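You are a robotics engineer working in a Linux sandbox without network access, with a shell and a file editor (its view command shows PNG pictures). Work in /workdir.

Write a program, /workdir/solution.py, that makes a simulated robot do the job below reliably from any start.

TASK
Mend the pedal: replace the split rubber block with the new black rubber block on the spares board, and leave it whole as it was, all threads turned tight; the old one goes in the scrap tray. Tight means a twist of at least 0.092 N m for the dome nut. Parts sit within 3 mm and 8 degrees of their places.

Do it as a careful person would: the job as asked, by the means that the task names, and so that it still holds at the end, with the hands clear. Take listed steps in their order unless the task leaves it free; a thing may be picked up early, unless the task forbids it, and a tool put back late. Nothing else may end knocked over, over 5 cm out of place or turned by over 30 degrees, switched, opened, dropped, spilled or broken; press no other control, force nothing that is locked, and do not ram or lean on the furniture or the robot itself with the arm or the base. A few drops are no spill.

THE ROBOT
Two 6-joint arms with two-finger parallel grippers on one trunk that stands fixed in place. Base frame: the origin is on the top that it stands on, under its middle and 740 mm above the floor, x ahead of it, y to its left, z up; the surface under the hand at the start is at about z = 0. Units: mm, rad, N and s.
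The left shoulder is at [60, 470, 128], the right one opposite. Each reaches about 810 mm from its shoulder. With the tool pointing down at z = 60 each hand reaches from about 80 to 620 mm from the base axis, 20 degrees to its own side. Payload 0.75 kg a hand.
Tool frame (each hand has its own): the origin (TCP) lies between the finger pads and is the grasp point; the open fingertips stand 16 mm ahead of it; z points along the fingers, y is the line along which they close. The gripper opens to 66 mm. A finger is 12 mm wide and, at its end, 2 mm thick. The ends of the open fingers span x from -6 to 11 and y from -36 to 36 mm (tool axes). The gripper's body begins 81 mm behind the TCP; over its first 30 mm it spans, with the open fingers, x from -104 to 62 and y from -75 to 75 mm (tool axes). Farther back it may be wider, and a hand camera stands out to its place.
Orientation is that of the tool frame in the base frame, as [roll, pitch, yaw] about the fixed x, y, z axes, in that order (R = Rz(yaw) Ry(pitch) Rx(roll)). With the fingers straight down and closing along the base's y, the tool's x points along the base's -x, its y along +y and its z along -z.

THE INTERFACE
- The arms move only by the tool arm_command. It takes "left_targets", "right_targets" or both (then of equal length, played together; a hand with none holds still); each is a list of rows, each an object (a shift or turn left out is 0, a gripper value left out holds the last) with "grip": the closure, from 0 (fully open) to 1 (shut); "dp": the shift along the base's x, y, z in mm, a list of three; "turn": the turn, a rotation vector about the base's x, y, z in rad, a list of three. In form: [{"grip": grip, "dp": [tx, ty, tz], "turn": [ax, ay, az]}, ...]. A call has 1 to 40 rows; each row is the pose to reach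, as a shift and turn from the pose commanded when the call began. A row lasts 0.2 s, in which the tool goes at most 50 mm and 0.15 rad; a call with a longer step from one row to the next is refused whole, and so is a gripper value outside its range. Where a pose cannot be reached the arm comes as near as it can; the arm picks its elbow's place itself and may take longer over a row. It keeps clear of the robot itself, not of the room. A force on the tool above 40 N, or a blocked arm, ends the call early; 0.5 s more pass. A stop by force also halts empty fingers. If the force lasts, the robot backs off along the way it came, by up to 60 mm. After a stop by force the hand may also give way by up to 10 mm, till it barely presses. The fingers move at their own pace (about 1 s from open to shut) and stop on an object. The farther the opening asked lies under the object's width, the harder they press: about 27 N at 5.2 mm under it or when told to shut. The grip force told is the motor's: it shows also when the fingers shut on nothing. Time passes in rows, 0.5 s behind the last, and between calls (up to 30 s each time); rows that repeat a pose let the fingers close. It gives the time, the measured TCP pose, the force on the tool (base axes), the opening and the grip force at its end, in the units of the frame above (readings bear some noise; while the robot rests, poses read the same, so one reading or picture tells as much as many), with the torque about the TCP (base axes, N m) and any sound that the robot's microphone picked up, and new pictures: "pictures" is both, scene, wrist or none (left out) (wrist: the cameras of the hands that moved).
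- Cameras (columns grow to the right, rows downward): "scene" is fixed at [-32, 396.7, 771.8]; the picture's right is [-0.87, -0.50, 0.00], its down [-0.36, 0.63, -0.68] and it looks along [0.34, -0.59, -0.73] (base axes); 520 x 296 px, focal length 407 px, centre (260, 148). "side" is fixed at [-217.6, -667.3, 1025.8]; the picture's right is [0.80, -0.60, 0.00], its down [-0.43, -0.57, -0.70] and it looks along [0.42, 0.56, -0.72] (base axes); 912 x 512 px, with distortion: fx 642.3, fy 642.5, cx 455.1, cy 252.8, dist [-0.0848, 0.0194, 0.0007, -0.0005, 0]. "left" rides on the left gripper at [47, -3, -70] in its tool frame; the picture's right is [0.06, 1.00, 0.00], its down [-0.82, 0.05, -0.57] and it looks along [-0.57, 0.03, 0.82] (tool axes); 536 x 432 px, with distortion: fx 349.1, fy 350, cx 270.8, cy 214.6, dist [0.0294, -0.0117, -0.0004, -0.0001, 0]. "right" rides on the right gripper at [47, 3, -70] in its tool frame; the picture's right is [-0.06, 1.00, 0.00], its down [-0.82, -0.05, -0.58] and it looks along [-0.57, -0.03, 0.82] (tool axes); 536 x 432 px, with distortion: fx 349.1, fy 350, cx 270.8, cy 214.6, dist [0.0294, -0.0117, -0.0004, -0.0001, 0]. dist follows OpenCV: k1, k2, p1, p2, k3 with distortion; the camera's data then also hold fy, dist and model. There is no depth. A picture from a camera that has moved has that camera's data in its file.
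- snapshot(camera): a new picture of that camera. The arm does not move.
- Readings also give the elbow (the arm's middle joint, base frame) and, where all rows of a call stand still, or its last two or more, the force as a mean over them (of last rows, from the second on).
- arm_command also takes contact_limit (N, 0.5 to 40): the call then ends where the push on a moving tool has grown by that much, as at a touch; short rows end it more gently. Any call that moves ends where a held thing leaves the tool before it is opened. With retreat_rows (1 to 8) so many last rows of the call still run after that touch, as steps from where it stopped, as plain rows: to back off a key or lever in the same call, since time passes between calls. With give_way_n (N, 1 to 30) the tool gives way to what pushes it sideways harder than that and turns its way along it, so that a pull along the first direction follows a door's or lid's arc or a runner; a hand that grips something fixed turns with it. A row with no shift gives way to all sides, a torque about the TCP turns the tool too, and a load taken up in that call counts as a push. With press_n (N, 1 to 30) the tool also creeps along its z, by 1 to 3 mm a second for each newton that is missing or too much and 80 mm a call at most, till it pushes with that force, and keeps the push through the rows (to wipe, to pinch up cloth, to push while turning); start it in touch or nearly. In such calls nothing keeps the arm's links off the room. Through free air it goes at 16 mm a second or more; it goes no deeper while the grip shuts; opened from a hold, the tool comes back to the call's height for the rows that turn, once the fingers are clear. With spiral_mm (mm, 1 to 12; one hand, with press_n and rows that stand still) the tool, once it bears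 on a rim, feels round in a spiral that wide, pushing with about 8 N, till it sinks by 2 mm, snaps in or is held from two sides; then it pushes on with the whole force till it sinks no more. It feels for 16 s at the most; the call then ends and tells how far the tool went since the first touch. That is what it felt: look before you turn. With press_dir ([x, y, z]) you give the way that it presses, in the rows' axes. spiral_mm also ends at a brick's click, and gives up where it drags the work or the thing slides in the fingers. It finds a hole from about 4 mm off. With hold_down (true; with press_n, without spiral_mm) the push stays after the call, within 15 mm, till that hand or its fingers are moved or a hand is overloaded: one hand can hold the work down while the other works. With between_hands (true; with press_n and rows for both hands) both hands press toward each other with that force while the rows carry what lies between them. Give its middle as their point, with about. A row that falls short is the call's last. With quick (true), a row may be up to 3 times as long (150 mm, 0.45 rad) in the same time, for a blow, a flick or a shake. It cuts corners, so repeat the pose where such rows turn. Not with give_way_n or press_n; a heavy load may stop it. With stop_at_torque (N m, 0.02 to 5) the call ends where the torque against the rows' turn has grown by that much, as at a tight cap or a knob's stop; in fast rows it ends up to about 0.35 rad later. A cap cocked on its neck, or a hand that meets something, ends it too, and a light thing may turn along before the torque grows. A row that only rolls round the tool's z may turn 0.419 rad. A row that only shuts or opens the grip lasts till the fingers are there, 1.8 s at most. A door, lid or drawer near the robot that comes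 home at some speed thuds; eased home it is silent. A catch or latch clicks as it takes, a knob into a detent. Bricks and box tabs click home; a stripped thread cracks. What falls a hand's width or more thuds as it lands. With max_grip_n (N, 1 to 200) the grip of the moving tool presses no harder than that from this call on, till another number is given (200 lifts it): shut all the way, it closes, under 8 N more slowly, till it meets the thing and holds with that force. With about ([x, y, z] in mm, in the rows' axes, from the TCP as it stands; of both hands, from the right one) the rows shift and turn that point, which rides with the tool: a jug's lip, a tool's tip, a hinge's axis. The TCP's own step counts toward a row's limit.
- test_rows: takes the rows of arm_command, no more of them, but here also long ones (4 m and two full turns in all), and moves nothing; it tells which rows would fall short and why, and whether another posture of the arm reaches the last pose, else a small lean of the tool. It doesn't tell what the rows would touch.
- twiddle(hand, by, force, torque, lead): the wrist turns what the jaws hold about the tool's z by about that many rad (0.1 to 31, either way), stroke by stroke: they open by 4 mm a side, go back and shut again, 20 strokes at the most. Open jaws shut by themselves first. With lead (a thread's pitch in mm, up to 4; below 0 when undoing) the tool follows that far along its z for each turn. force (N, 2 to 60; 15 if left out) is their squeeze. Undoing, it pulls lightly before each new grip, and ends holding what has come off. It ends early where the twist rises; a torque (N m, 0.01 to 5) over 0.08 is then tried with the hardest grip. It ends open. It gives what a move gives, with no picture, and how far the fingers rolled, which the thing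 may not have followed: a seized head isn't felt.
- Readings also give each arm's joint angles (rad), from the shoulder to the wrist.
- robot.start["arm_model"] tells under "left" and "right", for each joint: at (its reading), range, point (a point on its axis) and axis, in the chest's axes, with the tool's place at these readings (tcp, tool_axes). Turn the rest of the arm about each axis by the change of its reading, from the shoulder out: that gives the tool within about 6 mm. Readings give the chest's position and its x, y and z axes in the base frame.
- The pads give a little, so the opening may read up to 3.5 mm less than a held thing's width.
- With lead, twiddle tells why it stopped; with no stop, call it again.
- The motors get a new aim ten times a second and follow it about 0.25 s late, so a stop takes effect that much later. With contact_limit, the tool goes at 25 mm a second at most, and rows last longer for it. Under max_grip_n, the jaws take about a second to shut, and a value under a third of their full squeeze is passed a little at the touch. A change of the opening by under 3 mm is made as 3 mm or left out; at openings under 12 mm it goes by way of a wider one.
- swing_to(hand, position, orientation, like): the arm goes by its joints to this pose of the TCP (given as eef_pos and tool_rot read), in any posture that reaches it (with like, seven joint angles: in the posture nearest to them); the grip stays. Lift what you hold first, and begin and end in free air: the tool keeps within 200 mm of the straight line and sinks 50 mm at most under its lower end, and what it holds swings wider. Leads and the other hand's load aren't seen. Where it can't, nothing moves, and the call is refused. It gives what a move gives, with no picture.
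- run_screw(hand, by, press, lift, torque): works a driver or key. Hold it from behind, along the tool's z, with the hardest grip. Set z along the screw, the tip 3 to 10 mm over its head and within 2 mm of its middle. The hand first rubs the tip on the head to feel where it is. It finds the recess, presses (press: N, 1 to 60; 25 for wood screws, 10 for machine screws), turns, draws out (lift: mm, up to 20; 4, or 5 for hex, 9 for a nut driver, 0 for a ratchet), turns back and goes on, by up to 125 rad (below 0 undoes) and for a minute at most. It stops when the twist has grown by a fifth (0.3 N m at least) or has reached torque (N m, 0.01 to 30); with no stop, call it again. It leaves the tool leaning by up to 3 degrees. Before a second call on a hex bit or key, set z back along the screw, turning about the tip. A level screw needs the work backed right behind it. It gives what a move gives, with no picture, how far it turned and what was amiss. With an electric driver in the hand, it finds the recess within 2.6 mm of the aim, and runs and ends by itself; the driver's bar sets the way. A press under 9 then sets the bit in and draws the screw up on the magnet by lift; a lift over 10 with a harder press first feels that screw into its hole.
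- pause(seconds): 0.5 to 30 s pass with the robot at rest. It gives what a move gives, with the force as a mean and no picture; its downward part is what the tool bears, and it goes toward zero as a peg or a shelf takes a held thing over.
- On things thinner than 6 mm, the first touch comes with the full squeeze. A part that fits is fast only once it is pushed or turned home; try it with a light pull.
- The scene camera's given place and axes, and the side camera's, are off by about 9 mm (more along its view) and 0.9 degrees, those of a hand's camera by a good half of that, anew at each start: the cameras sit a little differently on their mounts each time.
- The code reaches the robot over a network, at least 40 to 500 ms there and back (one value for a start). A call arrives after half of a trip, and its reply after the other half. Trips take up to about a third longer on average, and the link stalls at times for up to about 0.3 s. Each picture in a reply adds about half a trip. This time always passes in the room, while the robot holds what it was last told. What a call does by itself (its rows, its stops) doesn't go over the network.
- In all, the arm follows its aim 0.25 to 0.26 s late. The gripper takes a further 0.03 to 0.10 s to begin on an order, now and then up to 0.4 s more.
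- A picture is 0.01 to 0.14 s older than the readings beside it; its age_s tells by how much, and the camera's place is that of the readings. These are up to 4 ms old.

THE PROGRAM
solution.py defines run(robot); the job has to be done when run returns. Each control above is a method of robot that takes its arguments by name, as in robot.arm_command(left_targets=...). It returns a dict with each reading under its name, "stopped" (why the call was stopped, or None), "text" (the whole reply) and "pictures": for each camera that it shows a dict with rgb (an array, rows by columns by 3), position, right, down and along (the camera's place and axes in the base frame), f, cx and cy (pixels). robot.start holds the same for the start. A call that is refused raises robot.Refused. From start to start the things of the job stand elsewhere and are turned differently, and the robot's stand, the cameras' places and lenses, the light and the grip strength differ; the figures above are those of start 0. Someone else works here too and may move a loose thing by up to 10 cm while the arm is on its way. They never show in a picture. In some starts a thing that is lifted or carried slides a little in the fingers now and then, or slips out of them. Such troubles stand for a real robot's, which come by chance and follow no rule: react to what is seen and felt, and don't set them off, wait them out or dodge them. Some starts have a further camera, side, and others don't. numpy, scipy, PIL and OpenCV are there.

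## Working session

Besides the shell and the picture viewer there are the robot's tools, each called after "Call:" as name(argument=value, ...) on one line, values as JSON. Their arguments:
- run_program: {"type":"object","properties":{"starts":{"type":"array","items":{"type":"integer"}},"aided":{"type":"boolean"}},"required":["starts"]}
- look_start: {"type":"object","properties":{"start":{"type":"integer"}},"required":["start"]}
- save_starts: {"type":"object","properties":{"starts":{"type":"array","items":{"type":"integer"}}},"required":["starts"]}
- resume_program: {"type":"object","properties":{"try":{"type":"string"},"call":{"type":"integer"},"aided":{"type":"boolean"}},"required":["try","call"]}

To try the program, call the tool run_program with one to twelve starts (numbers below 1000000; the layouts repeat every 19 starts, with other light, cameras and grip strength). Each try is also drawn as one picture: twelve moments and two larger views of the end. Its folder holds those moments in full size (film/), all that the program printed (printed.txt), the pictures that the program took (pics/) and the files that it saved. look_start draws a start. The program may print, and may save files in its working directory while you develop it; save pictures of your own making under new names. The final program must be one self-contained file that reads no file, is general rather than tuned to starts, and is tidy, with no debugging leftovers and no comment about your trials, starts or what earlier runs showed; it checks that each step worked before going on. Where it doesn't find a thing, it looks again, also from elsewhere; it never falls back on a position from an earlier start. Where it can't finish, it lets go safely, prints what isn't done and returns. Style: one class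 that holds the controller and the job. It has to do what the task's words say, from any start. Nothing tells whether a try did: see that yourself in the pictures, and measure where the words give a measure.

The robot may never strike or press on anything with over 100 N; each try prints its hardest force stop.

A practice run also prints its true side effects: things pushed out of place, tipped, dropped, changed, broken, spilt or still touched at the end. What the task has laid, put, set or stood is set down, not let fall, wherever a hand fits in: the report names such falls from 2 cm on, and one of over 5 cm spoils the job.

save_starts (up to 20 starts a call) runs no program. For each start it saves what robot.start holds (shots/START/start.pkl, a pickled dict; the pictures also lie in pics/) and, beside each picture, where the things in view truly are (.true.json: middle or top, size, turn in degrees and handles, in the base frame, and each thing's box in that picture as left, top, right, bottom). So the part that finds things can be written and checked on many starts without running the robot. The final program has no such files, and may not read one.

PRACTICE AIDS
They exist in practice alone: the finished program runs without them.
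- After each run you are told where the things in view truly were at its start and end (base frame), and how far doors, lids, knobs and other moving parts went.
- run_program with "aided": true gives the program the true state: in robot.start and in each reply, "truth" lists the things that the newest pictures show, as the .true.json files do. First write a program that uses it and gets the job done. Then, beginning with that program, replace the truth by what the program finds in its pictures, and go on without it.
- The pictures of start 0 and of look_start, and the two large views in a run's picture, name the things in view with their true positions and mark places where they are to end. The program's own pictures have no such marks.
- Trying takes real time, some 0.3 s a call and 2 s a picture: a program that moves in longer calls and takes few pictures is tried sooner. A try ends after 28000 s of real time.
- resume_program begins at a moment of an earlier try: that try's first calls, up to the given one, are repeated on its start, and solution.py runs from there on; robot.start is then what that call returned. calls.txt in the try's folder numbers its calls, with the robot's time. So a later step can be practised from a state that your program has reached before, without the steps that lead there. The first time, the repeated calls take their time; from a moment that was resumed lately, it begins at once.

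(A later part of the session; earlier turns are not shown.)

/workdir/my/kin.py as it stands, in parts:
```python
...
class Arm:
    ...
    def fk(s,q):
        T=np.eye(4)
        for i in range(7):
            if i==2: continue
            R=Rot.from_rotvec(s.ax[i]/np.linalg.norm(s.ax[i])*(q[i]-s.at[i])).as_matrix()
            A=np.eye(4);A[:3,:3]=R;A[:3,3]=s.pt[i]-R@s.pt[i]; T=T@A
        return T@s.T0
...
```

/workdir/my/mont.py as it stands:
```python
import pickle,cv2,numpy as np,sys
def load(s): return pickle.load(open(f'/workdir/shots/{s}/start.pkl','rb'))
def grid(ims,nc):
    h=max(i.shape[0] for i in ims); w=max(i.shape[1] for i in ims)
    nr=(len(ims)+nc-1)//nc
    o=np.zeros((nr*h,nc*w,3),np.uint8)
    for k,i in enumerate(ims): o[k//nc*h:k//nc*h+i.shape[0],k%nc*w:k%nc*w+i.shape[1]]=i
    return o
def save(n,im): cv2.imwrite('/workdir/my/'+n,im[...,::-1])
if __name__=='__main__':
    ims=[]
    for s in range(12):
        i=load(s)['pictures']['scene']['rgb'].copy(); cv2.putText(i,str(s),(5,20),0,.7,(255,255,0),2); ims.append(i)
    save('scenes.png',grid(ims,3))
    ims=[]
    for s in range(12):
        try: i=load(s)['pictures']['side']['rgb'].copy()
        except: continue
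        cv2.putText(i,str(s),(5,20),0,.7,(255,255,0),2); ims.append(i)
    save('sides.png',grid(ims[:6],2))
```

```bash
cd /workdir; cat > my/a1.py <<'E'
from kin import *
from mont import *
L=pickle.load(open('/workdir/runs/002_start4/log.pkl','rb'))
st=L[0][2]; a=Arm(st['arm_model']['left'],np.array(st['chest position']))
def ik(T,q0):
    idx=[0,1,3,4,5,6]
    def f(x):
        q=q0.copy();q[idx]=x;F=a.fk(q)
        return np.r_[F[:3,3]-T[:3,3],200*Rot.from_matrix(F[:3,:3]@T[:3,:3].T).as_rotvec()]
    q=q0.copy();q[idx]=least_squares(f,q0[idx]).x;return q
T=np.eye(4);T[:3,3]=st['left_eef_pos'];T[:3,:3]=Rot.from_euler('xyz',st['left_tool_rot']).as_matrix()
qp=np.array(st['left_joint angles'])
np.set_printoptions(linewidth=200,suppress=True)
for n,k,o in L[2:]:
    r=k['left_targets'][-1]; T[:3,3]+=r['dp'];T[:3,:3]=Rot.from_rotvec(r['turn']).as_matrix()@T[:3,:3]
    q=np.array(o['left_joint angles']); qc=ik(T,q)
    print((1000*(q-qp))[[0,1,3,4,5,6]].round().astype(int),(1000*(qc-q))[[0,1,3,4,5,6]].round().astype(int),(a.fk(q)[:3,3]-o['left_eef_pos']).round(1)); qp=q
print(L[10][2]['truth'])
ims=[o['pictures']['left']['rgb'] for n,k,o in L[2:] if o.get('pictures')]
save('z1.png',grid([ims[i] for i in [2,4,7,8,10,13,15,16,17,19,21,22]],4))
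E
cd my; python3 a1.py
```

```text
[ 0  0 -2  0  0  0] [-2  0  1  0  0  1] [-0.4 -0.3 -0.1]
[ 0  0  0 -2  0  0] [-2  0  1  2  0  1] [-0.1  0.  -0.2]
[0 0 0 0 0 0] [-2  0  1  2  0  1] [-0.1  0.  -0.3]
[0 0 0 0 0 0] [-2  0  1  2  0  1] [-0.1  0.  -0.2]
[0 0 0 0 0 0] [-2  0  1  2  0  1] [-0.1  0.1 -0.2]
[0 0 0 0 0 0] [-2  0  1  2  0  1] [-0.1  0.1 -0.3]
[ 307  323 -374   -7   38  286] [ -5  16 -25   8  10   0] [ 0.6  0.1 -0.1]
[   2   -5  260    0 -223    0] [ -7 -31   3   8  -3   0] [ 0.1 -0.4 -0.3]
[  -2  -14  114    0 -109    0] [ -5 -19  -8   8   4   0] [ 0.4 -0.  -0.7]
[ -28 -110  169    0  -55  -24] [ -8 -23  -3   8  -1  -7] [ 0.4 -0.1  0.5]
[  0 -21  61   0 -70   0] [ -8   7 -10   8   6  -7] [ 0.4 -0.2 -0. ]
[  0   0 -40   0  57   0] [ -8  -2 -24   8  12  -7] [-0.   0.  -0.2]
[  54  222 -375    0  136   52] [ -3  21 -36   8  19  -1] [-0.  -0.1  0. ]
[  0   3  45   0 -55   0] [ -3  17 -12   8   6  -1] [ 0.3 -0.1 -0.3]
[ -31  -87  103    9   17 -825] [  0 -27  -3  -2   8  -3] [ 0.2  0.1 -0.3]
[  -5   -2   -5   14   21 -773] [  5 -24   2 -16 -13   0] [-0.3 -0.5 -0. ]
[  55  344 -581 -157  579   -4] [  8  -5  10 -23 -12  -2] [ 0.  -0.2  0.1]
[ -20 -157  532  -75 -162   -2] [  4 -32   6 -16  -8   5] [-0.1 -0.4 -0.4]
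[ -32 -180  -87  216 -298 1569] [  2 -20 -14   1   8   7] [-0.   0.3 -0.2]
[  98  -69  293 -386 -335  156] [  1 -25  -6  -1   0   4] [-0.   0.1 -0.3]
[ -91   34 -285  379  331 -145] [ -5  15 -22   8  12  -4] [ 0.6 -0.   0.3]
[ 117  -55  290    2 -204  117] [  0 -19  -7   6   0   1] [ 0.2 -0.2 -0.6]
[  89  -14  156    0 -140   89] [ -2 -18  -8   6  -2  -1] [ 0.1  0.3 -0.5]
[   0  -21 -268   -2  285    2] [ -2 -21  -6   8   3  -3] [ 0.2 -0.2 -0.4]
[-201  155 -415   -9  244  586] [-10  -7   8  17 -10   2] [ 0.3 -0.  -0.6]
[  -3  -26  354    2 -300    2] [ -7 -36  13  15 -14   0] [ 0.2 -0.4 -0.1]
[  -2    5 -322    5  279 -794] [ -5  14 -24  10  12  -6] [ 0.1  0.4 -0.3]
[ 0  0 -2  0  0  0] [ -7  16 -25  10  13  -8] [0.1 0.2 0.2]
[-2  4 -9  2  6 -2] [ -7  14 -20   8   8  -8] [0.1 0.1 0.1]
[-1  3 -3  0  0 -2] [ -7  14 -20   8  10  -7] [-0.2 -0.4 -0.1]
[-2  4 -4  0  1 -2] [ -7  12 -20   8  10  -7] [-0.2 -0.2 -0.5]
[-4  1 -7  0  4 -3] [ -5  13 -17   8   8  -6] [0.  0.1 0.3]
[ 0  4 -2  0  0  0] [ -7  11 -18   8   9  -8] [ 0.  -0.6 -0.5]
[-1  0  0  0  0  0] [ -4   9 -15   8   8  -6] [ 0.1 -0.4 -0.3]
[ 0  0 -1  0  0  0] [ -2   7 -10   8   6  -4] [ 0.  -0.5 -0. ]
[0 0 0 0 0 0] [ 0  5 -6  8  5 -2] [ 0.  -0.4 -0. ]
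[3 2 1 0 0 0] [-2  0 -4  8  3 -1] [-0.2 -0.5 -1. ]
[2 0 0 0 0 2] [-2 -2  0  8  2 -1] [-0.  -0.3 -0.7]
[0 0 0 0 0 1] [ 0 -4  3  8  1  0] [ 0.2 -0.2 -0.6]
[ 2  0 13  0 -4  0] [-2 -9 -2  8  1  0] [-0.2 -0.3 -0.6]
[ 0  0  7  0 -1  0] [ -3 -14  -1   8  -1  -1] [-0.3 -0.2 -0.6]
[ 0  0  8  0 -4  0] [ -4 -19  -1   8   0  -2] [-0.3 -0.4 -0.8]
[ 0 -2  4  0 -3  0] [ -5 -21   3   8   0  -3] [-0.3 -0.2  0.2]
[ 0  0  8  0 -2  0] [ -6 -26   3   8  -1  -4] [-0.2 -0.3  0.1]
[ 0  0  9  0 -4  0] [ -7 -31   2   8   0  -5] [-0.2 -0.5 -0.3]
[ 0 -2  2  0  0  0] [ -6 -24  -8   8   3  -4] [-0.6 -0.4 -0.2]
[-2 -2 -5  0  2  0] [ -3 -17 -11   8   4  -3] [0.3 0.2 0.3]
[ 0  0 -6  0  0  0] [ -2 -13 -13   8   7  -2] [ 0.6 -0.   0.6]
[ 2  0 -5  0  2  0] [ -3  -8 -16   8   8  -1] [-0.3 -0.3  0.2]
[  0   0 -12   0   7   0] [ -2  -3 -12   8   4   0] [-0.2 -0.1 -0.1]
[ 0  0 -5  0  2  0] [ -2   2 -15   8   6   0] [-0.3 -0.   0.1]
[ 0  0 -2  0  1  0] [ -2   4 -19   8   9   0] [-0.2  0.1 -0.1]
[  0   0 -10   0   5   0] [ -2   6 -16   8   9   0] [ 0.3 -0.3 -0.1]
[ 0  0 -4  0  6  0] [ -2   8 -18   8   8   0] [-0.1  0.  -0.1]
[ 0  0 -3  0  1  0] [ -2   9 -22   8  11   0] [ 0.3 -0.1 -0.1]
[  1   6 -20   0  11   2] [-3  5 -8  8  5 -2] [ 0.3  0.  -0.7]
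[ 0  0 -1  0  2  0] [ -3   7 -14   8   8  -2] [ 0.3  0.1 -0.7]
[0 0 0 0 0 0] [-3  5 -7  8  3 -2] [ 0.4  0.2 -0.8]
[0 0 0 0 0 0] [-3  3 -1  8 -2 -2] [ 0.4  0.3 -0.7]
[ 0  0  1  0 -4  0] [-3  2  5  8 -2 -2] [0.5 0.1 0.2]
[ 0  0  7  0 -5  0] [-3  0  4  8 -2 -2] [ 0.6 -0.1  0.2]
[ 0  0  9  0 -5  0] [-3 -2  2  8 -2 -2] [0.6 0.3 0.2]
[ 0  0  2  0 -2  0] [-3 -4  6  8 -4 -2] [ 0.5  0.3 -0.1]
[{'name': 'pedal holder', 'centre': [243.0, 34.0, 67.0], 'size': [130.0, 100.0, 134.0], 'yaw': -91.0, 'tilt': 0, 'foot_top_z': [0.0, 134.0]}, {'name': 'black rubber block', 'centre': [243.0, 68.0, 88.0], 'size': [24.0, 24.0, 66.0], 'yaw': -91.0, 'tilt': 0, 'foot_top_z': [55.0, 121.0]}, {'name': 'black rubber block', 'centre': [364.0, 129.0, 33.0], 'size': [24.0, 24.0, 66.0], 'yaw': 45.0, 'tilt': 0, 'foot_top_z': [0.0, 66.0]}, {'name': 'pedal end plate', 'centre': [243.0, 34.0, 126.0], 'size': [94.0, 29.0, 11.0], 'yaw': -91.0, 'tilt': 0, 'foot_top_z': [121.0, 132.0]}, {'name': 'dome nut', 'centre': [243.0, 68.0, 132.0], 'size': [12.0, 14.0, 16.0], 'yaw': -91.0, 'tilt': 0, 'foot_top_z': [124.0, 139.0]}, {'name': 'dome nut', 'centre': [242.0, 0.0, 132.0], 'size': [12.0, 14.0, 16.0], 'yaw': -91.0, 'tilt': 0, 'foot_top_z': [124.0, 139.0]}, {'name': 'split rubber block', 'centre': [242.0, 0.0, 88.0], 'size': [24.0, 24.0, 66.0], 'yaw': -91.0, 'tilt': 0, 'foot_top_z': [55.0, 121.0]}, {'name': 'scrap tray', 'top': [290.0, -138.0, 4.0], 'size': [140.0, 110.0], 'yaw': -80.0}, {'name': 'scrap tray', 'centre': [290.0, -138.0, 15.0], 'size': [150.0, 120.0, 30.0], 'yaw': -80.0, 'tilt': 0, 'foot_top_z': [0.0, 30.0]}, {'name': 'spares board', 'centre': [243.0, 216.0, 16.0], 'size': [180.0, 140.0, 32.0], 'yaw': -83.0, 'tilt': 0, 'foot_top_z': [0.0, 32.0]}, {'name': 'pedal leaflet', 'centre': [538.0, -8.0, 133.0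], 'size': [420.0, 193.0, 265.0], 'yaw': -82.0, 'tilt': 0, 'foot_top_z': [0.0, 265.0]}, {'name': 'folded blue shorts', 'centre': [361.0, -460.0, 24.0], 'size': [317.0, 278.0, 16.0], 'yaw': -89.0, 'tilt': 0, 'foot_top_z': [16.0, 32.0]}, {'name': 'folded blue shorts', 'centre': [367.0, -454.0, 8.0], 'size': [317.0, 278.0, 16.0], 'yaw': -91.0, 'tilt': 0, 'foot_top_z': [0.0, 16.0]}]
```

View /workdir/my/z1.png

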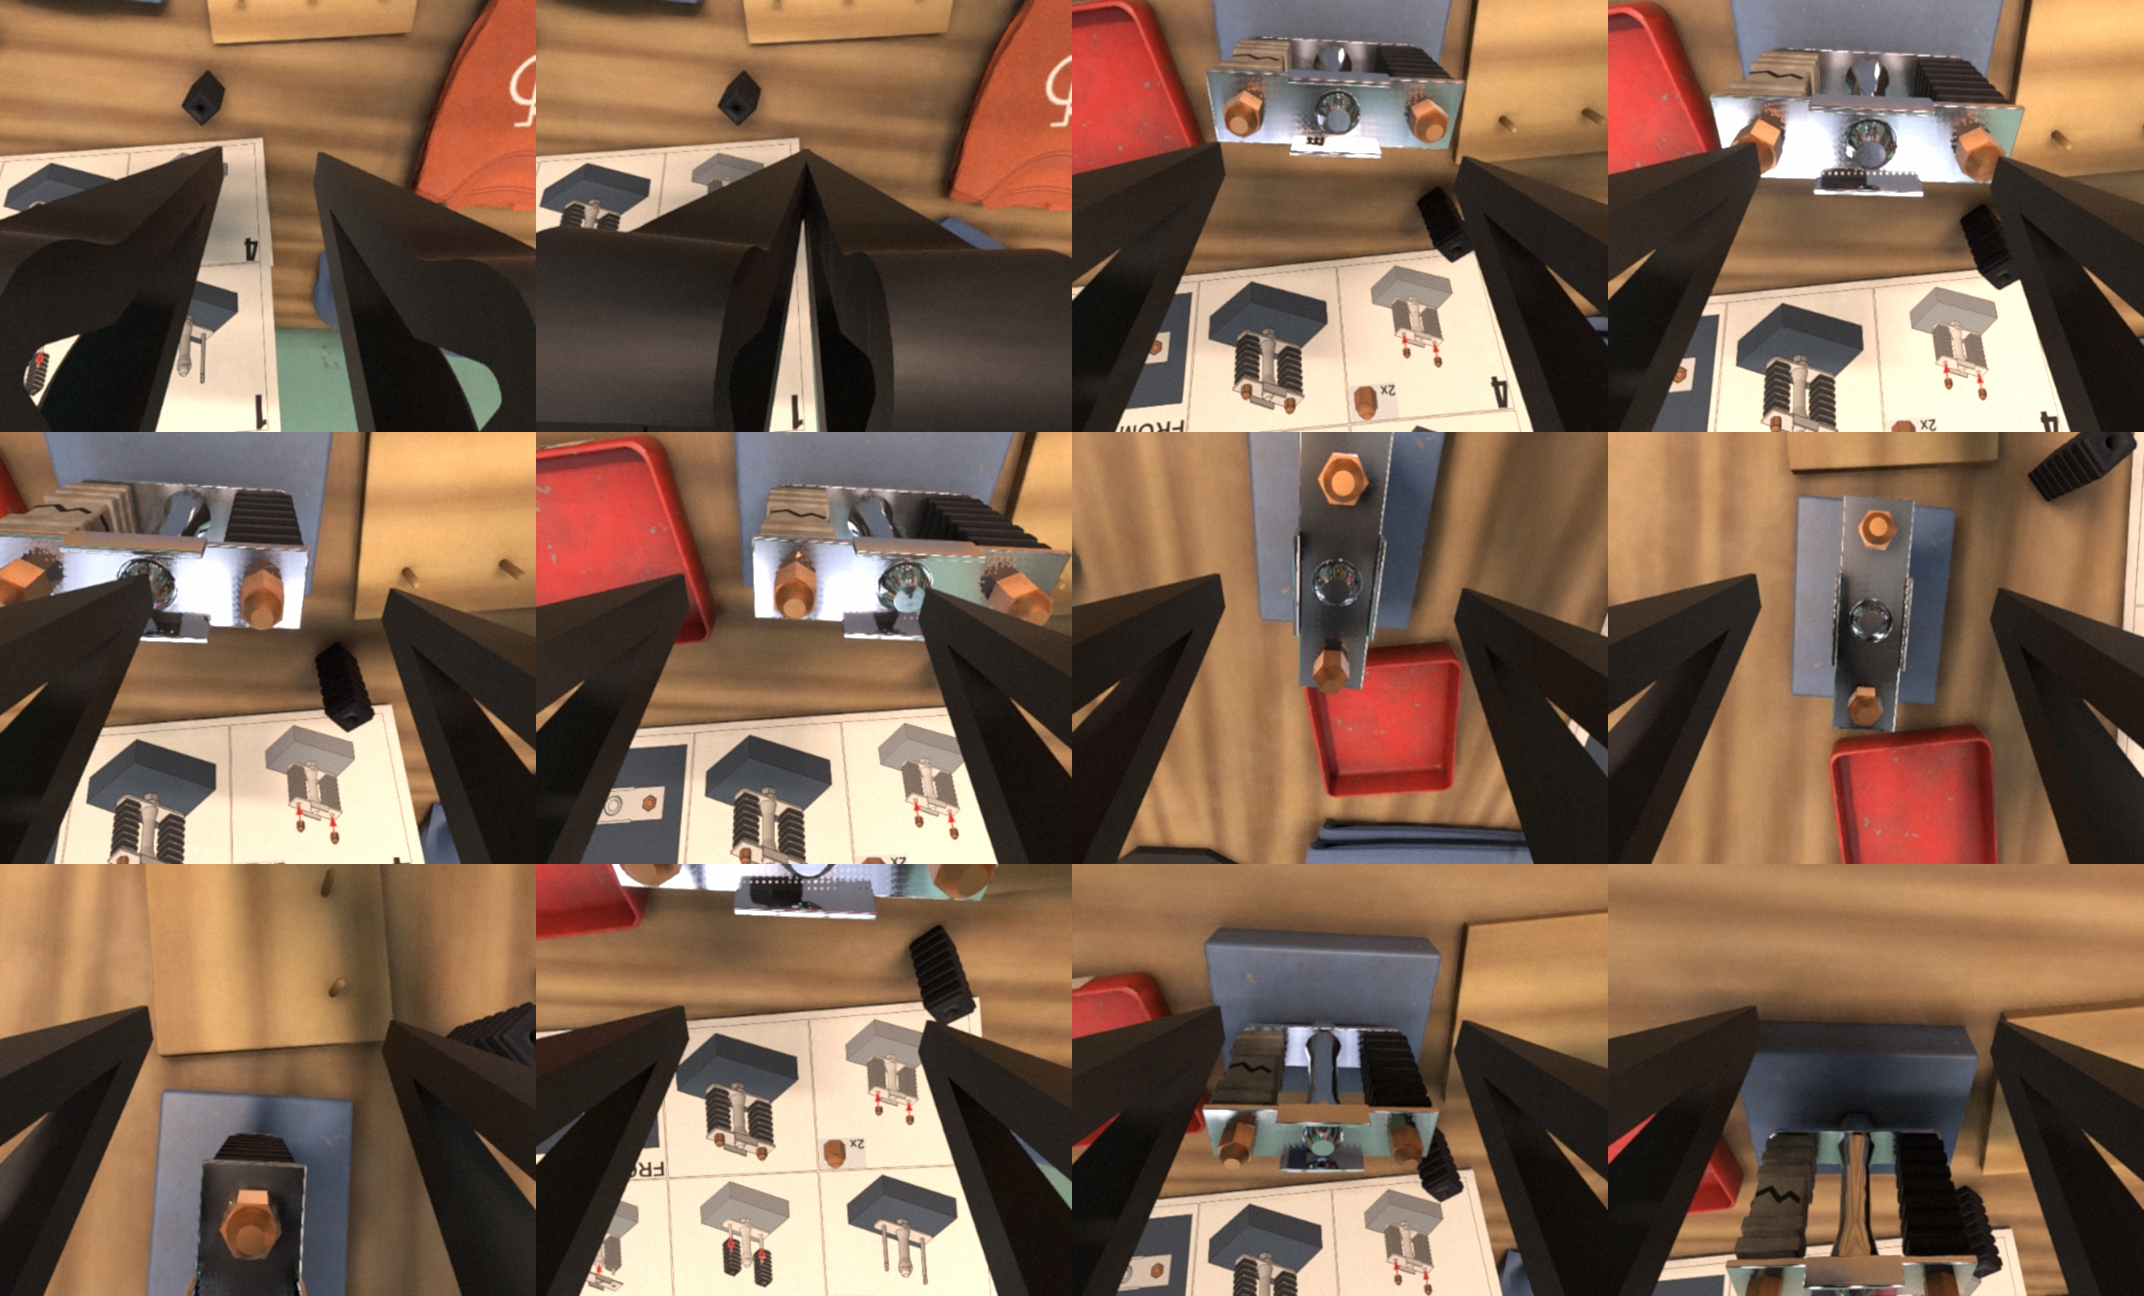

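```bash
cd /workdir; cat > my/x.py <<'E'
import numpy as np, pickle, os, sys
from scipy.spatial.transform import Rotation as Rot
def rv(v): return Rot.from_rotvec(v).as_matrix()
DOWN=np.diag([-1.,1,-1])
def down(yaw,lean=0): return rv([0,0,yaw])@DOWN@rv([0,lean,0])
def short(o,h):
    keep=[l for l in o['text'].split('\n') if not any(l.startswith(k) for k in('left_','right_','chest','t:','left joints','right joints'))]
    return f"t {o['t']} p {o[h+'_eef_pos']} rot {o[h+'_tool_rot']} F {o[h+'_wrist_force']} T {o[h+'_wrist_torque']} w {o[h+'_width']} g {o[h+'_gripper_force']} q6 {o[h+'_joint angles'][6]} | "+' / '.join(keep)
class X:
    def __init__(s,r):
        s.r=r; s.last=r.start; s.log=[('start',{},r.start)]
        s.cmd={h:s.pose(h) for h in('left','right')}
    def pose(s,h): return np.array(s.last[h+'_eef_pos']),Rot.from_euler('xyz',s.last[h+'_tool_rot']).as_matrix()
    def call(s,n,**k):
        o=getattr(s.r,n)(**k); s.log.append((n,k,o))
        if 'left_eef_pos' in o: s.last=o
        return o
    def by(s,h,d,w=(0,0,0),grip=None,step=30,hold=1,say=True,**k):
        d=np.array(d,float);w=np.array(w,float)
        n=int(max(np.linalg.norm(d)/step,np.linalg.norm(w)/.14))+1
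        rows=[dict(dp=(d*min(1,i/n)).tolist(),turn=(w*min(1,i/n)).tolist()) for i in range(1,n+1+hold)]
        if grip is not None:
            for r in rows: r['grip']=grip
        o=s.call('arm_command',**{h+'_targets':rows},**k)
        if say: print(len(s.log)-1,h,short(o,h))
        return o
    def go(s,h,p,R,it=1,**k):
        for i in range(it):
            q,Q=s.pose(h)
            o=s.by(h,p-q,Rot.from_matrix(R@Q.T).as_rotvec(),say=i==it-1,**{a:b for a,b in k.items() if a!='pictures' or i==it-1})
        return o
E
cat > solution.py <<'E'
import sys; sys.path.insert(0,'/workdir/my')
from x import *
def run(robot):
    x=X(robot)
    try:
        T=robot.start['truth']
        H=[t for t in T if t['name']=='pedal holder'][0]
        c=np.array(H['centre']); yaw=np.radians(H['yaw']+90)
        x.go('right',np.array([250,-350,300]),down(0))
        h='left'
        P=lambda dx,dy,z: c*[1,1,0]+rv([0,0,yaw])@[dx,dy,z]
        for dy,park in ((34,[230,200,30]),(-34,[200,200,30])):
            x.go(h,P(0,dy,190),down(yaw),grip=.65)
            x.go(h,P(0,dy,165),down(yaw),it=3,pictures='wrist')
            x.go(h,P(0,dy,143),down(yaw),it=3,pictures='both')
            x.by(h,[0,0,0],grip=1,max_grip_n=15,pictures='wrist')
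            for i in range(4):
                o=x.call('twiddle',hand=h,by=-12,force=20,lead=-1.0); print(short(o,h)); print([t for t in o['truth'] if 'nut' in t['name']])
                x.by(h,[0,0,0],pictures='wrist')
                if o[h+'_gripper_force']>3: break
            x.by(h,[0,0,40],pictures='both')
            x.go(h,np.array([park[0],park[1],200]),down(yaw),pictures='wrist')
            x.go(h,np.array([park[0],park[1],45]),down(yaw))
            x.by(h,[0,0,-25],contact_limit=8,step=3,pictures='wrist')
            x.by(h,[0,0,0],grip=.65,pictures='wrist')
            x.by(h,[0,0,30],pictures='wrist')
            x.by(h,[0,0,150])
        x.go(h,P(0,0,190),down(yaw),grip=0,pictures='wrist')
        x.go(h,P(-80,0,160),down(yaw),pictures='wrist')
        x.go(h,P(0,0,190),down(yaw-1.57),pictures='wrist')
    finally:
        pickle.dump(x.log,open('log.pkl','wb'))
E
```

```text
(no output)
```

Call:
run_program(starts=[4], aided=true)

```text
start 4: the program ran to its end; ended at 366 s after 44 calls; force stops 0; side effects: none; picture: runs/003_start4/film.png
truly, at the start (base frame, mm): pedal holder middle [243.0, 34.0, 67.0], turned -91.0 degrees; black rubber block middle [243.0, 68.0, 88.0], turned -91.0 degrees; black rubber block middle [364.0, 129.0, 33.0], turned 45.0 degrees; pedal end plate middle [243.0, 34.0, 126.0], turned -91.0 degrees; dome nut middle [243.0, 68.0, 132.0], turned -91.0 degrees; dome nut middle [242.0, 0.0, 132.0], turned -91.0 degrees; split rubber block middle [242.0, 0.0, 88.0], turned -91.0 degrees; scrap tray top [290.0, -138.0, 4.0], turned -80.0 degrees; scrap tray middle [290.0, -138.0, 15.0], turned -80.0 degrees; spares board middle [243.0, 216.0, 16.0], turned -83.0 degrees; pedal leaflet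 middle [538.0, -8.0, 133.0], turned -82.0 degrees; folded orange t-shirt middle [359.0, 457.0, 31.0], turned -89.0 degrees; folded orange t-shirt middle [368.0, 462.0, 10.0], turned -91.0 degrees
truly, at the end (base frame, mm): pedal holder middle [243.0, 34.0, 67.0], turned -90.0 degrees; black rubber block middle [243.0, 68.0, 88.0], turned -91.0 degrees; black rubber block middle [364.0, 129.0, 33.0], turned 45.0 degrees; pedal end plate middle [242.0, 34.0, 127.0], turned -90.0 degrees; dome nut middle [243.0, 68.0, 138.0], turned 132.0 degrees; dome nut middle [242.0, 0.0, 132.0], turned 48.0 degrees; split rubber block middle [242.0, 0.0, 88.0], turned -89.0 degrees; scrap tray top [290.0, -138.0, 4.0], turned -80.0 degrees; spares board middle [243.0, 215.0, 16.0], turned -83.0 degrees; scrap tray middle [290.0, -138.0, 15.0], turned -80.0 degrees; pedal leaflet middle [538.0, -8.0, 133.0], turned -82.0 degrees; folded blue shorts middle [361.0, -460.0, 24.0], turned -89.0 degrees; folded blue shorts middle [367.0, -454.0, 8.0], turned -91.0 degrees
.1] T [-0.1, -0.06, 0.02] w 23.1 g 0.0 q6 0.99 | 
25 left t 263.3 p [240.6, 0.3, 196.9] rot [-3.124, 0.016, 3.117] F [-2.2, 4.7, -2.8] T [-0.09, -0.04, 0.01] w 23.1 g 0.0 q6 1.18 | 
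28 left t 266.6 p [242.4, 0.0, 163.0] rot [3.138, -0.005, 3.128] F [-0.1, 0.2, 0.9] T [0.05, 0.03, 0.0] w 23.1 g 0.1 q6 1.183 | 
31 left t 269.8 p [242.8, -0.0, 141.7] rot [3.141, 0.0, 3.121] F [1.7, -4.0, 8.5] T [0.04, 0.09, -0.07] w 22.8 g 0.1 q6 1.178 | 
32 left t 271.9 p [242.5, -1.2, 142.4] rot [-3.135, 0.0, 3.126] F [1.8, -5.9, 3.1] T [-0.08, -0.03, 0.03] w 11.5 g 13.3 q6 1.183 | 
t 344.7 p [239.9, -1.4, 160.0] rot [3.137, 0.012, 2.583] F [-0.9, 0.9, -0.4] T [-0.1, -0.05, 0.02] w 0.0 g 17.1 q6 0.653 | fingers rolled: -2.409 / strokes: 4 / stopped: the grip shut on nothing
[{'name': 'dome nut', 'centre': [243.0, 68.0, 138.0], 'size': [12.0, 14.0, 16.0], 'yaw': 132.0, 'tilt': 0, 'foot_top_z': [130.0, 145.0]}, {'name': 'dome nut', 'centre': [242.0, 0.0, 132.0], 'size': [12.0, 14.0, 16.0], 'yaw': 48.0, 'tilt': 0, 'foot_top_z': [124.0, 140.0]}]
34 left t 345.7 p [239.9, -1.4, 160.0] rot [3.137, 0.012, 2.583] F [-0.4, 1.1, -0.3] T [-0.05, -0.05, -0.03] w 0.0 g 16.7 q6 0.653 | 
35 left t 347.0 p [239.3, -1.1, 203.3] rot [3.14, 0.017, 2.585] F [-1.5, 5.7, -2.3] T [-0.1, -0.04, -0.02] w 0.0 g 16.5 q6 0.653 | 
36 left t 349.4 p [199.8, 195.6, 198.4] rot [3.126, -0.002, 3.117] F [1.3, -3.1, 0.8] T [0.05, 0.0, -0.02] w 0.0 g 16.4 q6 1.079 | 
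37 left t 351.5 p [200.7, 203.5, 54.2] rot [-3.117, 0.016, 3.133] F [0.4, -0.9, 1.8] T [0.09, 0.05, 0.0] w 0.0 g 16.7 q6 1.077 | 
38 left t 354.1 p [200.4, 203.6, 29.8] rot [-3.117, 0.014, 3.133] F [0.7, -0.1, 1.2] T [0.1, 0.04, -0.05] w 0.0 g 16.5 q6 1.075 | 
39 left t 355.6 p [200.7, 205.2, 29.7] rot [-3.122, 0.014, 3.131] F [0.3, 1.7, 6.1] T [0.02, 0.06, -0.04] w 22.8 g 0.1 q6 1.073 | 
40 left t 356.9 p [197.9, 210.0, 46.3] rot [3.133, -0.002, 3.131] F [-0.1, 0.4, -3.2] T [-0.01, -0.07, -0.02] w 23.1 g 0.1 q6 1.075 | 
41 left t 359.1 p [199.6, 203.3, 197.2] rot [3.135, -0.002, 3.131] F [0.5, -0.4, -2.3] T [-0.1, -0.05, -0.01] w 23.1 g 0.0 q6 1.079 | 
42 left t 361.1 p [244.2, 34.9, 195.0] rot [-3.119, 0.01, 3.123] F [-1.6, 4.4, -1.6] T [-0.09, -0.04, -0.02] w 65.8 g 0.1 q6 1.15 | 
43 left t 362.6 p [164.0, 34.2, 150.1] rot [3.112, -0.005, 3.124] F [2.1, -4.2, 1.0] T [0.05, 0.05, 0.01] w 65.8 g 0.1 q6 1.319 | 
44 left t 365.9 p [240.3, 35.9, 200.5] rot [-3.096, -0.003, 1.557] F [-2.3, 4.7, -1.1] T [-0.05, -0.03, 0.01] w 65.8 g 0.0 q6 -0.421 |
```

```bash
cd /workdir; head -32 runs/003_start4/printed.txt | cut -c1-330; cat > my/v.py <<'E'
from mont import *
# usage: v.py run cam ncol x0 y0 x1 y1 scale idx...
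r=sys.argv[1]; import glob
d=glob.glob(f'/workdir/runs/{r}*')[0]
cam=sys.argv[2]; nc=int(sys.argv[3]); x0,y0,x1,y1=map(int,sys.argv[4:8]); sc=float(sys.argv[8])
fs=[f'{d}/pics/{int(i):03d}_{cam}.png' for i in sys.argv[9:]] or sorted(glob.glob(f'{d}/pics/*_{cam}.png'))
ims=[]
for f in fs:
    i=cv2.imread(f)[y0:y1,x0:x1,::-1]; i=cv2.resize(i,None,fx=sc,fy=sc,interpolation=cv2.INTER_CUBIC if sc>1 else cv2.INTER_AREA)
    cv2.putText(i,f.split('/')[-1][:3],(5,20),0,.6,(255,255,0),2); ims.append(i)
save('z1.png',grid(ims,nc))
E
cd my; python3 v.py 003 left 5 120 40 420 280 1.2
```

```text
1 right t 2.8 p [253.5, -348.3, 306.6] rot [3.135, -0.002, 3.141] F [2.6, 1.8, 2.0] T [0.05, -0.14, -0.02] w 66.1 g 0.1 q6 0.557 | 
2 left t 4.9 p [242.8, 71.0, 194.5] rot [-3.138, 0.005, 3.126] F [-0.2, 0.6, 0.4] T [0.09, 0.05, -0.01] w 22.8 g 0.0 q6 1.126 | 
5 left t 8.0 p [242.8, 68.1, 163.5] rot [-3.141, -0.004, 3.126] F [-0.7, 1.6, 0.5] T [-0.06, -0.08, 0.02] w 22.8 g 0.1 q6 1.124 | 
8 left t 11.3 p [243.2, 68.0, 142.2] rot [-3.14, -0.002, 3.123] F [-1.0, -0.8, 4.2] T [0.06, 0.06, -0.02] w 22.8 g 0.0 q6 1.121 | 
9 left t 13.2 p [243.3, 66.7, 142.3] rot [-3.134, 0.001, 3.121] F [-0.6, -1.4, 3.4] T [-0.21, 0.07, -0.02] w 11.5 g 13.3 q6 1.121 | 
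t 69.9 p [240.9, 65.6, 147.7] rot [3.126, -0.002, 2.506] F [-0.8, 1.1, -0.1] T [-0.05, -0.09, -0.02] w 19.6 g 0.0 q6 0.522 | fingers rolled: -12.008 / strokes: 6
[{'name': 'dome nut', 'centre': [243.0, 68.0, 134.0], 'size': [12.0, 14.0, 16.0], 'yaw': -126.0, 'tilt': 0, 'foot_top_z': [126.0, 141.0]}, {'name': 'dome nut', 'centre': [242.0, 0.0, 132.0], 'size': [12.0, 14.0, 16.0], 'yaw': -90.0, 'tilt': 0, 'foot_top_z': [124.0, 139.0]}]
11 left t 71.0 p [240.9, 65.6, 147.7] rot [3.126, -0.002, 2.506] F [-0.2, 0.4, -1.5] T [-0.06, -0.04, 0.01] w 19.6 g 0.1 q6 0.522 | 
t 134.1 p [240.5, 65.4, 145.4] rot [3.131, -0.009, 1.883] F [-0.8, 0.4, -0.1] T [-0.05, -0.06, -0.03] w 19.6 g 0.2 q6 -0.101 | fingers rolled: -12.008 / strokes: 6
[{'name': 'dome nut', 'centre': [243.0, 68.0, 135.0], 'size': [12.0, 14.0, 16.0], 'yaw': -161.0, 'tilt': 0, 'foot_top_z': [128.0, 143.0]}, {'name': 'dome nut', 'centre': [242.0, 0.0, 132.0], 'size': [12.0, 14.0, 16.0], 'yaw': -90.0, 'tilt': 0, 'foot_top_z': [124.0, 139.0]}]
13 left t 135.1 p [240.5, 65.4, 145.4] rot [3.131, -0.009, 1.883] F [-0.7, 0.7, 0.3] T [-0.06, -0.06, -0.03] w 19.6 g 0.1 q6 -0.101 | 
t 187.0 p [240.3, 66.9, 144.0] rot [3.138, 0.016, -1.868] F [-1.0, 0.2, 0.0] T [-0.07, -0.04, 0.0] w 19.2 g 0.1 q6 2.428 | fingers rolled: -12.008 / strokes: 5
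[{'name': 'dome nut', 'centre': [243.0, 68.0, 137.0], 'size': [12.0, 14.0, 16.0], 'yaw': 163.0, 'tilt': 0, 'foot_top_z': [130.0, 145.0]}, {'name': 'dome nut', 'centre': [242.0, 0.0, 132.0], 'size': [12.0, 14.0, 16.0], 'yaw': -90.0, 'tilt': 0, 'foot_top_z': [124.0, 139.0]}]
15 left t 188.1 p [240.3, 66.9, 144.1] rot [3.138, 0.016, -1.868] F [-1.0, 0.4, 0.3] T [-0.05, -0.04, 0.01] w 19.2 g 0.1 q6 2.428 | 
t 247.1 p [239.7, 66.3, 148.2] rot [3.131, 0.012, -2.464] F [0.4, -1.1, 1.0] T [0.06, 0.02, 0.0] w 19.2 g 0.0 q6 1.834 | fingers rolled: -12.008 / strokes: 5
[{'name': 'dome nut', 'centre': [243.0, 68.0, 138.0], 'size': [12.0, 14.0, 16.0], 'yaw': 132.0, 'tilt': 0, 'foot_top_z': [130.0, 145.0]}, {'name': 'dome nut', 'centre': [242.0, 0.0, 132.0], 'size': [12.0, 14.0, 16.0], 'yaw': -90.0, 'tilt': 0, 'foot_top_z': [124.0, 139.0]}]
17 left t 248.1 p [239.7, 66.3, 148.1] rot [3.131, 0.012, -2.464] F [0.8, -0.4, 1.6] T [0.1, -0.01, -0.01] w 19.2 g 0.0 q6 1.834 | 
18 left t 249.4 p [240.3, 66.4, 180.3] rot [3.116, 0.016, -2.463] F [-0.5, 0.7, -2.5] T [-0.08, -0.05, 0.03] w 19.2 g 0.1 q6 1.834 | 
19 left t 251.4 p [232.5, 197.1, 206.7] rot [-3.126, -0.023, 3.123] F [2.0, -2.7, 0.5] T [-0.06, -0.02, -0.01] w 19.2 g 0.1 q6 0.969 | 
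20 left t 253.4 p [227.7, 202.1, 52.9] rot [-3.12, 0.012, 3.123] F [0.2, 0.1, 1.4] T [0.09, 0.08, -0.01] w 19.2 g 0.0 q6 0.988 | 
21 left t 256.1 p [227.8, 201.9, 29.8] rot [-3.119, 0.012, 3.123] F [-0.7, 0.8, 8.0] T [0.04, 0.11, 0.01] w 18.9 g 0.1 q6 0.988 | 
22 left t 257.6 p [227.4, 201.7, 30.0] rot [-3.117, 0.012, 3.123] F [0.1, -0.6, 0.9] T [0.07, 0.05, -0.02] w 23.1 g 0.2 q6 0.988 | 
23 left t 258.9 p [224.5, 206.7, 46.0] rot [3.133, -0.009, 3.122] F [-0.3, 0.2, -3.1] T [-0.12, -0.06, 0.03] w 23.1 g 0.2 q6 0.988 | 
24 left t 261.0 p [227.9, 202.9, 195.0] rot [3.133, -0.009, 3.124] F [0.7, 0.5, -3.1] T [-0.1, -0.06, 0.02] w 23.1 g 0.0 q6 0.99 | 
25 left t 263.3 p [240.6, 0.3, 196.9] rot [-3.124, 0.016, 3.117] F [-2.2, 4.7, -2.8] T [-0.09, -0.04, 0.01] w 23.1 g 0.0 q6 1.18 | 
28 left t 266.6 p [242.4, 0.0, 163.0] rot [3.138, -0.005, 3.128] F [-0.1, 0.2, 0.9] T [0.05, 0.03, 0.0] w 23.1 g 0.1 q6 1.183 | 
31 left t 269.8 p [242.8, -0.0, 141.7] rot [3.141, 0.0, 3.121] F [1.7, -4.0, 8.5] T [0.04, 0.09, -0.07] w 22.8 g 0.1 q6 1.178 | 
32 left t 271.9 p [242.5, -1.2, 142.4] rot [-3.135, 0.0, 3.126] F [1.8, -5.9, 3.1] T [-0.08, -0.03, 0.03] w 11.5 g 13.3 q6 1.183 | 
t 344.7 p [239.9, -1.4, 160.0] rot [3.137, 0.012, 2.583] F [-0.9, 0.9, -0.4] T [-0.1, -0.05, 0.02] w 0.0 g 17.1 q6 0.653 | fingers rolled: -2.409 / strokes: 4 / stopped: the grip shut on nothing
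[{'name': 'dome nut', 'centre': [243.0, 68.0, 138.0], 'size': [12.0, 14.0, 16.0], 'yaw': 132.0, 'tilt': 0, 'foot_top_z': [130.0, 145.0]}, {'name': 'dome nut', 'centre': [242.0, 0.0, 132.0], 'size': [12.0, 14.0, 16.0], 'yaw': 48.0, 'tilt': 0, 'foot_top_z': [124.0, 140.0]}]
34 left t 345.7 p [239.9, -1.4, 160.0] rot [3.137, 0.012, 2.583] F [-0.4, 1.1, -0.3] T [-0.05, -0.05, -0.03] w 0.0 g 16.7 q6 0.653 | 
35 left t 347.0 p [239.3, -1.1, 203.3] rot [3.14, 0.017, 2.585] F [-1.5, 5.7, -2.3] T [-0.1, -0.04, -0.02] w 0.0 g 16.5 q6 0.653 | 
```

View /workdir/my/z1.png

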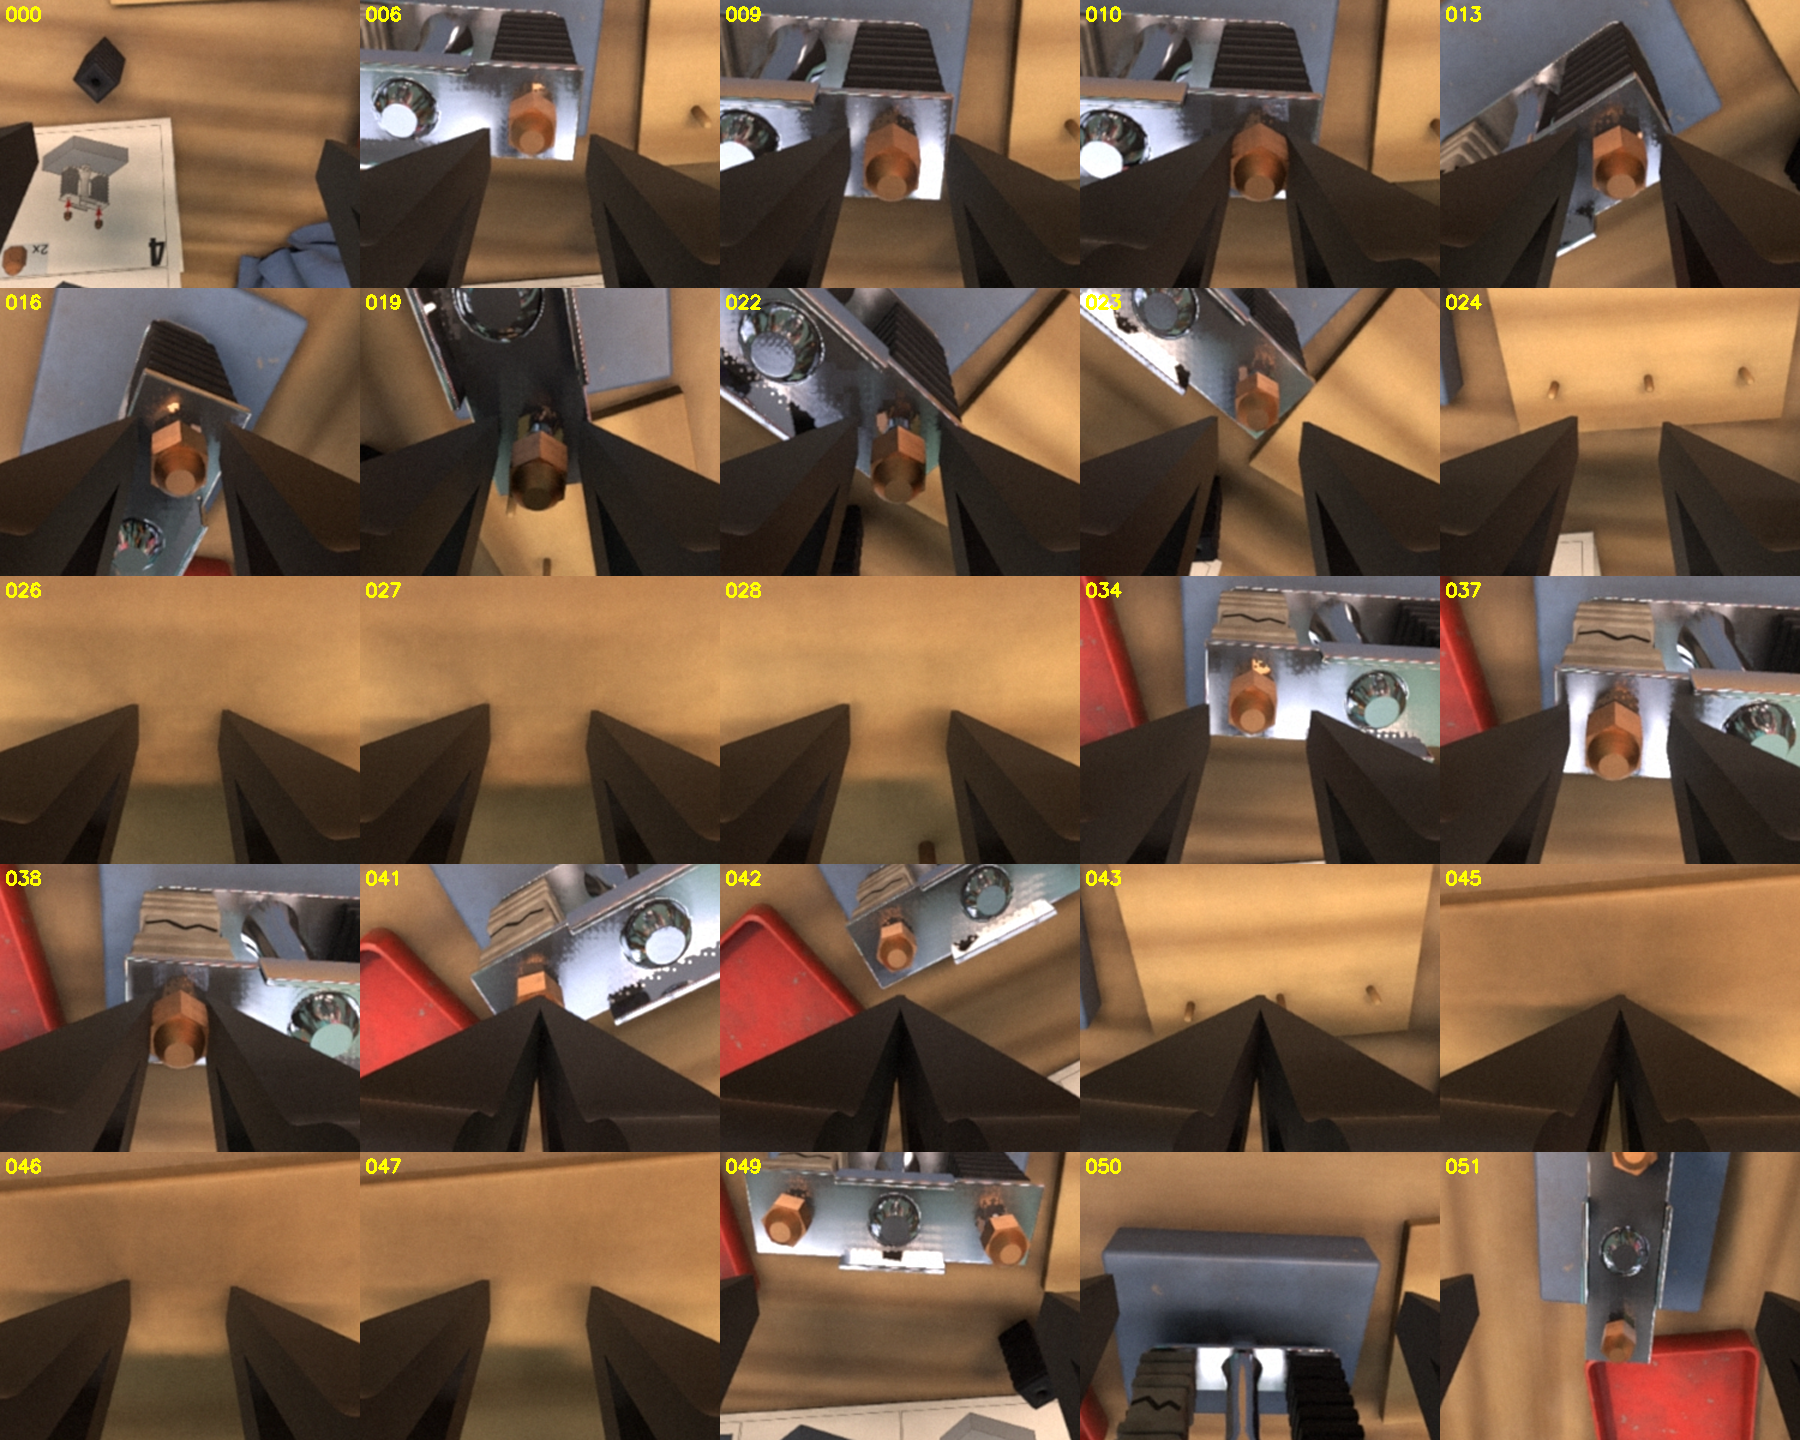

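```bash
cd /workdir/my; python3 - <<'E'
from mont import *
L=pickle.load(open('/workdir/runs/002_start4/log.pkl','rb'))
ims=[o['pictures']['left']['rgb'] for n,k,o in L[2:] if o.get('pictures')]
def z(i,x0,y0,w,h,s):
    a=cv2.resize(ims[i][y0:y0+h,x0:x0+w],None,fx=s,fy=s,interpolation=cv2.INTER_CUBIC)
    return (255*(a/255.)**.75).astype(np.uint8)
save('z1.png',grid([z(22,110,140,300,292,3),z(21,110,50,300,292,3),z(15,130,0,300,292,3),z(8,90,0,340,230,900/340)],2))
E
```

```text
(no output)
```

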